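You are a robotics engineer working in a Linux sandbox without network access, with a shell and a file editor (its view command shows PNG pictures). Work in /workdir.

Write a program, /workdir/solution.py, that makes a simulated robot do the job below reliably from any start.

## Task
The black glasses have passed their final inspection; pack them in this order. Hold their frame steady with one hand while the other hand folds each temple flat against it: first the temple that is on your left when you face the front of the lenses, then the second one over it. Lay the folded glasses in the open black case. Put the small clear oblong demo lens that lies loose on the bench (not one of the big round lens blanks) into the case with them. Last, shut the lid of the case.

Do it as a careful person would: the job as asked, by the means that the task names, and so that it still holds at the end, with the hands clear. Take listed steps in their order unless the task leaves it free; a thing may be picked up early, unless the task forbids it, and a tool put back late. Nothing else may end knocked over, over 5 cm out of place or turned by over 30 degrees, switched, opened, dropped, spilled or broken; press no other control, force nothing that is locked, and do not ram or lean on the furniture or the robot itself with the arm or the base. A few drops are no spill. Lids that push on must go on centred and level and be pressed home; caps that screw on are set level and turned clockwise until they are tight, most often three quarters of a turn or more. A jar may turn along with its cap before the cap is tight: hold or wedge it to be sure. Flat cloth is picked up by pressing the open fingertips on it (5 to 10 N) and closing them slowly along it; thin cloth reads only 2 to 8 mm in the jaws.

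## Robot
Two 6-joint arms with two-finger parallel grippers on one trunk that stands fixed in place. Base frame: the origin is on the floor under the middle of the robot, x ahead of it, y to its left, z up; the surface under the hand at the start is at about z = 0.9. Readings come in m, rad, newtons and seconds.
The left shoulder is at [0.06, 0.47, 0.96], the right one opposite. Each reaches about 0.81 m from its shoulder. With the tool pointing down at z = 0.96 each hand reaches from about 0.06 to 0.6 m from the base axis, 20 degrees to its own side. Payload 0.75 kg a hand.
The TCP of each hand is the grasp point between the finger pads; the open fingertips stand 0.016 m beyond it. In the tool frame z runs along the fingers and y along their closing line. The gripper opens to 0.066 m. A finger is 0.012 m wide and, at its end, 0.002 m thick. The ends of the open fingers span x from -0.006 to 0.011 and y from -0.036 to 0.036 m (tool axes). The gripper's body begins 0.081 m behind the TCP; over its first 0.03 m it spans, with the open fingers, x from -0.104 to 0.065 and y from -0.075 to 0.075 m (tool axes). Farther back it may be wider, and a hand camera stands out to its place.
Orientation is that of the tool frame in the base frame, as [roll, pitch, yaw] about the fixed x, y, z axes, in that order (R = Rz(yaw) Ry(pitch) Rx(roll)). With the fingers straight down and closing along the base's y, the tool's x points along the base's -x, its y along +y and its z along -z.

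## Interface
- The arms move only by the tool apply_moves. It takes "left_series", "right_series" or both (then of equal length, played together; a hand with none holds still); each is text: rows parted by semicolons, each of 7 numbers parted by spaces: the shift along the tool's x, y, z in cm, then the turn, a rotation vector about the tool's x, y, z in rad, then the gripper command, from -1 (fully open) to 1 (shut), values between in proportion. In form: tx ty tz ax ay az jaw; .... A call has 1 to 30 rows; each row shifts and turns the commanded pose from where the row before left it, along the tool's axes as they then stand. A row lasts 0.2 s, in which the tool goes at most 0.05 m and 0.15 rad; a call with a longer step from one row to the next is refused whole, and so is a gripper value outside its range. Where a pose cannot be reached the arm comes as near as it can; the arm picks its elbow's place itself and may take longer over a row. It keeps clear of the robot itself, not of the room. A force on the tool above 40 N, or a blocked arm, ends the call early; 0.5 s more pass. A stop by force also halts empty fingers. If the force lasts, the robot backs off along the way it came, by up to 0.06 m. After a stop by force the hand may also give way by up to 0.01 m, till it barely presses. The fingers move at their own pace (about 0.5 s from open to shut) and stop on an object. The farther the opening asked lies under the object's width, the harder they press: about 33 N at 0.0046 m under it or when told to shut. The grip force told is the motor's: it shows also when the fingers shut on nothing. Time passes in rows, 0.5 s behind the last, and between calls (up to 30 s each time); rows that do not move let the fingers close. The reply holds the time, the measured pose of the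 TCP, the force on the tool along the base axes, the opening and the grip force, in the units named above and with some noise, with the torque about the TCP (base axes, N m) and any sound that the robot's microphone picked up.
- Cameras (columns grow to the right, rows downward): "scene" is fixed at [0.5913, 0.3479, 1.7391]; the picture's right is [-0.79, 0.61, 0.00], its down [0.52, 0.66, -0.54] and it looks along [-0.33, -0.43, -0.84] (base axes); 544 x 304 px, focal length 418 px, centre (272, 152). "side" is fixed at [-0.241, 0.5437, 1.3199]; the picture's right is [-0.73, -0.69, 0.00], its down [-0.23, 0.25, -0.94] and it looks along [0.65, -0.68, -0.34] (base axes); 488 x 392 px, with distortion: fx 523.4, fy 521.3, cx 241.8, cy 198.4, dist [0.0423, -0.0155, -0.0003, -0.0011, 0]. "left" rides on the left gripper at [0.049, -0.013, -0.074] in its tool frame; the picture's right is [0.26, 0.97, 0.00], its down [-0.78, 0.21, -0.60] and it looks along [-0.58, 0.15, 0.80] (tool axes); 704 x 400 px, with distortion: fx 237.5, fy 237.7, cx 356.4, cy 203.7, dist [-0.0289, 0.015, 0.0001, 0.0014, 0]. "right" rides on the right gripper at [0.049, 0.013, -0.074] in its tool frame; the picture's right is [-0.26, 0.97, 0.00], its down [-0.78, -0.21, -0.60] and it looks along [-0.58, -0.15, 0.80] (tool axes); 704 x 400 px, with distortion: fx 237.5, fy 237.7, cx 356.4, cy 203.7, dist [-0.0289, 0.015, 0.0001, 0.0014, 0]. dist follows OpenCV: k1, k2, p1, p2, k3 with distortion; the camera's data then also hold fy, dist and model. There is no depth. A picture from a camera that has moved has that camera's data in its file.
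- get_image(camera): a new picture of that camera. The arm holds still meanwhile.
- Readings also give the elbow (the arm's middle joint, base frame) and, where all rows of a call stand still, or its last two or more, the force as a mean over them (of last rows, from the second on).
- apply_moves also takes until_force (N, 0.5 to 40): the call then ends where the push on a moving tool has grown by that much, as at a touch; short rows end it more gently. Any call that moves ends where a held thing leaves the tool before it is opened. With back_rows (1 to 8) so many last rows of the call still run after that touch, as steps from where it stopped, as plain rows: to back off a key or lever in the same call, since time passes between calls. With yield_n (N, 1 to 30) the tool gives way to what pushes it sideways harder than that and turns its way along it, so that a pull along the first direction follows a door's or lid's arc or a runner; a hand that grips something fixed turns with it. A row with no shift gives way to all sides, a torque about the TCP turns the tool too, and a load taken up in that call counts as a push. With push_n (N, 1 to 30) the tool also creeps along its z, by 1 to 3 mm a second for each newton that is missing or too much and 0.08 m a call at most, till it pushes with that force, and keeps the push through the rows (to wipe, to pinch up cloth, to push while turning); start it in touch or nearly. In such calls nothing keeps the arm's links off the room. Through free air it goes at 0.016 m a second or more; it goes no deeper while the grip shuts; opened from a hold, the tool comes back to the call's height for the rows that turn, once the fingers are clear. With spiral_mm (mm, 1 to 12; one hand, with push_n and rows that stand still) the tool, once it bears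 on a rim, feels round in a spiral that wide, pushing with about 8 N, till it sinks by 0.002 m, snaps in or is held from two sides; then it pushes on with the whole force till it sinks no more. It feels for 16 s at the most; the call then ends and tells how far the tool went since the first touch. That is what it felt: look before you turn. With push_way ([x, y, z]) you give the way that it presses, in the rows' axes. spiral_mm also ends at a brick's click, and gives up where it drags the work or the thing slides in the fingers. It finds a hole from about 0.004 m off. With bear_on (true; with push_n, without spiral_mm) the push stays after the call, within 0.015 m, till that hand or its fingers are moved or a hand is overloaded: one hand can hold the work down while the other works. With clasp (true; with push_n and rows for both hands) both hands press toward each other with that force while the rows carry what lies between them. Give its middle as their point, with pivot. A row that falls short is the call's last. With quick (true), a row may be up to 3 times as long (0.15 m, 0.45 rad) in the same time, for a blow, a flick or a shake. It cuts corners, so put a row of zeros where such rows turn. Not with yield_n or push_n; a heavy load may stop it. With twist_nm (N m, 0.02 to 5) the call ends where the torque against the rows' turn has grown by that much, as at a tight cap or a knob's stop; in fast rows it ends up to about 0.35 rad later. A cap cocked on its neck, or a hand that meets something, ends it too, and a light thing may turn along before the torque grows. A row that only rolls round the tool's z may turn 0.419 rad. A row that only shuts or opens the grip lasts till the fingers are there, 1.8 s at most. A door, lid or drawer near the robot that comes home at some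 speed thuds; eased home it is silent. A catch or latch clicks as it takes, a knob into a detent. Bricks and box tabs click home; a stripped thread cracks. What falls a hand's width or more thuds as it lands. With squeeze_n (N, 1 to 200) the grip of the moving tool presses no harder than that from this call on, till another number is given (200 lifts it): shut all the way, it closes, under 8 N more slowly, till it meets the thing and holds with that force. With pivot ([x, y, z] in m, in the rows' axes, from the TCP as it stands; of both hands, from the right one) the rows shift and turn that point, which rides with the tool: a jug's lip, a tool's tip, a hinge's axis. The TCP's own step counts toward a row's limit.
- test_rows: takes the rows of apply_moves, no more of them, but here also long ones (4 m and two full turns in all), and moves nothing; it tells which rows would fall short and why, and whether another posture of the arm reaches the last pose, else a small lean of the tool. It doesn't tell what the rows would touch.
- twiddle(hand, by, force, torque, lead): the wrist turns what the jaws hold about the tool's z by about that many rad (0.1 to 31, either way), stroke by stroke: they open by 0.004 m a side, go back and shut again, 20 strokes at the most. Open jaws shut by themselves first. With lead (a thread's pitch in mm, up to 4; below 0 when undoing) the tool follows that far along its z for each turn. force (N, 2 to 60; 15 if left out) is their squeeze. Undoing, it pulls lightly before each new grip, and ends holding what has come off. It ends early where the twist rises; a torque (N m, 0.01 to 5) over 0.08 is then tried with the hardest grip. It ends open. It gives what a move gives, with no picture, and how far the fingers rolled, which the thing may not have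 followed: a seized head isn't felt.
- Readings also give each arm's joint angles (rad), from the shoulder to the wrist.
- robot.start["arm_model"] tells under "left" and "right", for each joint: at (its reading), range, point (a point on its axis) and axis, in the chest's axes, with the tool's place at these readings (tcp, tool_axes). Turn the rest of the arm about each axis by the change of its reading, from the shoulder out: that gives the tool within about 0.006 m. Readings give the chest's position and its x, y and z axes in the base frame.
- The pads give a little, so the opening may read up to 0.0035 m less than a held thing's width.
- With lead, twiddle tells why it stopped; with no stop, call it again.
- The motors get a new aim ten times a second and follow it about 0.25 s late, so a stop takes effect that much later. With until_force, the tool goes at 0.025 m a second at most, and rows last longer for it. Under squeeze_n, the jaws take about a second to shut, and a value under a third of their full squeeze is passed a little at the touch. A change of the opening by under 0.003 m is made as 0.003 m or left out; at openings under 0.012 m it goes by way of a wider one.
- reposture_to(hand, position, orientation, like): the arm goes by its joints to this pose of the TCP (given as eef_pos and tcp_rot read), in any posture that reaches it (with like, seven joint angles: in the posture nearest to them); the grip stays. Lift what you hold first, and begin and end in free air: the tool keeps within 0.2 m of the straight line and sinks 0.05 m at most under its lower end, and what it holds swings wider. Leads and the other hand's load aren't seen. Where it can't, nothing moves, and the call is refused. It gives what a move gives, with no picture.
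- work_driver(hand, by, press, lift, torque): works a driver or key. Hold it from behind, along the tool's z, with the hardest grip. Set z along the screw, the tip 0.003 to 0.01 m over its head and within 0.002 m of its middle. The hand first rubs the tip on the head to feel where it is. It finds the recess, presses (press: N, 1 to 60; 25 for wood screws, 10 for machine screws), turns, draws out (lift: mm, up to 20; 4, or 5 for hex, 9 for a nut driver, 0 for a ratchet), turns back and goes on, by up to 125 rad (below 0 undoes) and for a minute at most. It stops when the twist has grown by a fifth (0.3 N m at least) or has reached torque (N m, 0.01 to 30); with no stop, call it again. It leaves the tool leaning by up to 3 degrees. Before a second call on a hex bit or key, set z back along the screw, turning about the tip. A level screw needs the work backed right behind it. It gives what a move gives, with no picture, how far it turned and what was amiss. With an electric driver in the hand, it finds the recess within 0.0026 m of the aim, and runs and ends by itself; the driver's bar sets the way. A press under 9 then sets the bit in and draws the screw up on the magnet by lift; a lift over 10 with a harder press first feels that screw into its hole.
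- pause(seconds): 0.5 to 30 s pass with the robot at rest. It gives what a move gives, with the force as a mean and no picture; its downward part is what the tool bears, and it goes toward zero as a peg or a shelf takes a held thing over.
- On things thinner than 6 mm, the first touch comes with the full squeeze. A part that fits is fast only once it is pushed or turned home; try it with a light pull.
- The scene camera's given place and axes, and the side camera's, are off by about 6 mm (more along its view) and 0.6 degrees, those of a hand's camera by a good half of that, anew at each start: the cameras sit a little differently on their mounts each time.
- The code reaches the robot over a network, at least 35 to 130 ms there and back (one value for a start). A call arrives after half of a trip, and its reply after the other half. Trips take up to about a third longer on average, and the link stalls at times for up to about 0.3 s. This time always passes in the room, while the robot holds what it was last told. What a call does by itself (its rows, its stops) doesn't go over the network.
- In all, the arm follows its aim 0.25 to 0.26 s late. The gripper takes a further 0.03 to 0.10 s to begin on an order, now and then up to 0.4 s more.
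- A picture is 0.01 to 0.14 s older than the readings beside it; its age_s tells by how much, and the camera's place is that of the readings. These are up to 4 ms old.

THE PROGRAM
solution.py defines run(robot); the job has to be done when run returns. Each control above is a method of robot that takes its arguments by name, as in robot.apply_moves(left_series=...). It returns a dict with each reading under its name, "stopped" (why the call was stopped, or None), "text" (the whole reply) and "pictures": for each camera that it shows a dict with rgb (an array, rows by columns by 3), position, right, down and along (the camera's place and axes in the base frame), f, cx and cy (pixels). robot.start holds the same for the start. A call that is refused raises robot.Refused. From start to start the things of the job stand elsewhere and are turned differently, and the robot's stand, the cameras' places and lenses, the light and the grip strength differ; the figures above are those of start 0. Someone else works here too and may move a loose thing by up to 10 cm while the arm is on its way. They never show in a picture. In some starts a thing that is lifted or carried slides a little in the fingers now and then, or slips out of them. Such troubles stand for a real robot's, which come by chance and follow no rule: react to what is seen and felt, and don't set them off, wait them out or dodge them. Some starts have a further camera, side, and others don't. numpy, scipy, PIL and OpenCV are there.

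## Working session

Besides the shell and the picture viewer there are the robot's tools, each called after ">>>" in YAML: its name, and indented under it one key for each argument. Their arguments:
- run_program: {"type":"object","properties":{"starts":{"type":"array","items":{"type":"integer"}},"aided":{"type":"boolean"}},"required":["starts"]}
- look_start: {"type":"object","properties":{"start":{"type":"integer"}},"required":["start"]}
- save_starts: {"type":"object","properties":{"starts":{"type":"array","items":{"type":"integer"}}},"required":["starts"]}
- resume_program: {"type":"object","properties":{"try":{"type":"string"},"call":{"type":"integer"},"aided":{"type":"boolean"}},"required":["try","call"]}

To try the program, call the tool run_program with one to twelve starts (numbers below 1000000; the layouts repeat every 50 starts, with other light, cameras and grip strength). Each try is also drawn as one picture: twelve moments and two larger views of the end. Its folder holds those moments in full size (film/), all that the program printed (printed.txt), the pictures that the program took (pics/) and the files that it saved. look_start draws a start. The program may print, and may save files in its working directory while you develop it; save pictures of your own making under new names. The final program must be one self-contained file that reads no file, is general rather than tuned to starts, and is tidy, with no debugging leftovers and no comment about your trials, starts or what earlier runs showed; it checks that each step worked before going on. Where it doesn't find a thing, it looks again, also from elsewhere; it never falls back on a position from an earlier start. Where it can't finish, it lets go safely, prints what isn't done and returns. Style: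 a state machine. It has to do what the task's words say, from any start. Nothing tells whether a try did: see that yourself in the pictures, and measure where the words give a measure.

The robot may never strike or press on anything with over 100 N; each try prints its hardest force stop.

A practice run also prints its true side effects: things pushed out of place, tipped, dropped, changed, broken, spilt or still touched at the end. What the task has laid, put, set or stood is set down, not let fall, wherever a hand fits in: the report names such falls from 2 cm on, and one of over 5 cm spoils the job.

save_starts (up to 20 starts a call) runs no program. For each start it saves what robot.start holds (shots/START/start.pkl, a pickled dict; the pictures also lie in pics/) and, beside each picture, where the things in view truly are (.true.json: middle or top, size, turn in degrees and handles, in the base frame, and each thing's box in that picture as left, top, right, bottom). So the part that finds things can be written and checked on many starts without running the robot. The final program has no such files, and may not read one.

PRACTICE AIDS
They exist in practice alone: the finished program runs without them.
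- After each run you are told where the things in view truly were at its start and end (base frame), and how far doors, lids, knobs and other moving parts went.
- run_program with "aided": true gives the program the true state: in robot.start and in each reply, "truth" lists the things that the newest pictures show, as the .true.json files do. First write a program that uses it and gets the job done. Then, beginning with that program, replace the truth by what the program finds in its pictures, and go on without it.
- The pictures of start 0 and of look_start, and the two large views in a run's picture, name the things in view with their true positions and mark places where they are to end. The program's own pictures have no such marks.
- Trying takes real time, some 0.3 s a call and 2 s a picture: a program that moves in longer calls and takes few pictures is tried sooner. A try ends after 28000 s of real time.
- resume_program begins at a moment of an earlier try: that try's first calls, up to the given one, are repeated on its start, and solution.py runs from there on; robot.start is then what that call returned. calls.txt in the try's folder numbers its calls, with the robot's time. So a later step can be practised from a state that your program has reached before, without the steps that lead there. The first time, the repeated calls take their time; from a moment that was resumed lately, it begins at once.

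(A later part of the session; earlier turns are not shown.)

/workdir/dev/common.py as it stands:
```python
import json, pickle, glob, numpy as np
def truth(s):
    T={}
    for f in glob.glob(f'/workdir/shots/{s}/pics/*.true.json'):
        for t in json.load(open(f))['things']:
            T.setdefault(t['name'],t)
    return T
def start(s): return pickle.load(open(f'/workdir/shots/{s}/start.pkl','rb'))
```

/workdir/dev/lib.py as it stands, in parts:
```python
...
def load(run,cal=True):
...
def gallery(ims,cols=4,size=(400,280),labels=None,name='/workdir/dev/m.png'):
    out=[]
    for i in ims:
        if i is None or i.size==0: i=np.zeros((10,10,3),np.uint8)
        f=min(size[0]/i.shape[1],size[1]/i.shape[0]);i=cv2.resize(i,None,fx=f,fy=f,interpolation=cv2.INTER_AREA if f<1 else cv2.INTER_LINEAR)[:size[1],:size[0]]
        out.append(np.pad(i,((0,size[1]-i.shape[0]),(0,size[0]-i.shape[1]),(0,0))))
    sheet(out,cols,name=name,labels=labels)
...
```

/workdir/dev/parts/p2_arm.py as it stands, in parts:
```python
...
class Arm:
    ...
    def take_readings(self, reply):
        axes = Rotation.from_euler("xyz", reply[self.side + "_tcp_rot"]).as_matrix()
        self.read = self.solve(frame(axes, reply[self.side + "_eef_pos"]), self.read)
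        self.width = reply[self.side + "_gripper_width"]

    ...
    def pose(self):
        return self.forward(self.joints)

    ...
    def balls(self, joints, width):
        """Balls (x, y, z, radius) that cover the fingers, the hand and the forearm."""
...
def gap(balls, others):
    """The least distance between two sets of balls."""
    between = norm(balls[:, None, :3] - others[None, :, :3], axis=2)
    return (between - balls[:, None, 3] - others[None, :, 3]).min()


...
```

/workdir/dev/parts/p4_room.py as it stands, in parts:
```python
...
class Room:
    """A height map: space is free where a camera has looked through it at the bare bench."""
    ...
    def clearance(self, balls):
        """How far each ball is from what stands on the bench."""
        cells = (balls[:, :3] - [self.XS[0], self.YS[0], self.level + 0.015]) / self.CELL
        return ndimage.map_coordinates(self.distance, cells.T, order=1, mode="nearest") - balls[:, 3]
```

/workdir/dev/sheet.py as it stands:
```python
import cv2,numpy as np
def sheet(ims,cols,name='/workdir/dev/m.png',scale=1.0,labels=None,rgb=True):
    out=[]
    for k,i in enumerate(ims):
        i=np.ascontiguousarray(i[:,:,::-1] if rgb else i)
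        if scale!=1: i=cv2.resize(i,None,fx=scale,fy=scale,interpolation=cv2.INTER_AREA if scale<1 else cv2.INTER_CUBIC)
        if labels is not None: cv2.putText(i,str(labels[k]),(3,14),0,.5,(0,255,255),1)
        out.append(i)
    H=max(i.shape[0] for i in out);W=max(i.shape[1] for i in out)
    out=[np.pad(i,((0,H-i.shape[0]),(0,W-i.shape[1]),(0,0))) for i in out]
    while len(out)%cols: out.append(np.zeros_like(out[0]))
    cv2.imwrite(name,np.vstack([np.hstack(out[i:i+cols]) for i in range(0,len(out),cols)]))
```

```bash
cd /workdir/dev; ls ../runs/014_start7/film | tr '\n' ' '; python3 - <<'E'
from lib import *
Lg,b,V=load('014_start7');L,R=b.arms
r=Lg['log'][-1][3];print(r['text'][-420:]);L.take_readings(r);R.take_readings(r)
print(L.pose[:3,3],L.joints,gap(L.balls(L.joints,.03),R.balls(R.joints,0)))
room=Room(V[:16],.9);B=L.balls(L.joints,.03);print(room.clearance(B).min(),(B[:,2]-B[:,3]).min())
F=sorted(glob.glob('/workdir/runs/014_start7/film/*'));gallery([cv2.imread(f)[...,::-1] for f in F[-4:]],2,(600,340))
E
```

```text
00_0s.png 01_0s.png 02_7s.png 03_7s.png 04_7s.png 05_12s.png 06_12s.png 07_20s.png 08_20s.png 09_20s.png 10_24s.png 11_24s.png  -0.442, 1.92, -0.998]
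right_elbow: [0.0931, -0.413, 1.259]
left joints allow a turn about the tool's z of: [2.269, -3.665]
chest position: [0.0, 0.0, 0.9599]
chest axes: [[1.0, 0.0, 0.0], [0.0, 1.0, 0.0], [0.0, 0.0, 1.0]]
stops so far: 1, the hardest at 51 N
stopped in row 10 (left hand): the force on the tool passed its limit at 51 N (the readings are from after the stop); the commanded pose is now the measured one
[0.5066 0.1134 1.0426] [ 0.5785  0.7402  0.5234  0.2769  1.6836 -0.7707] 0.2578386740094976
-0.009608290207391037 1.025570005893233
```

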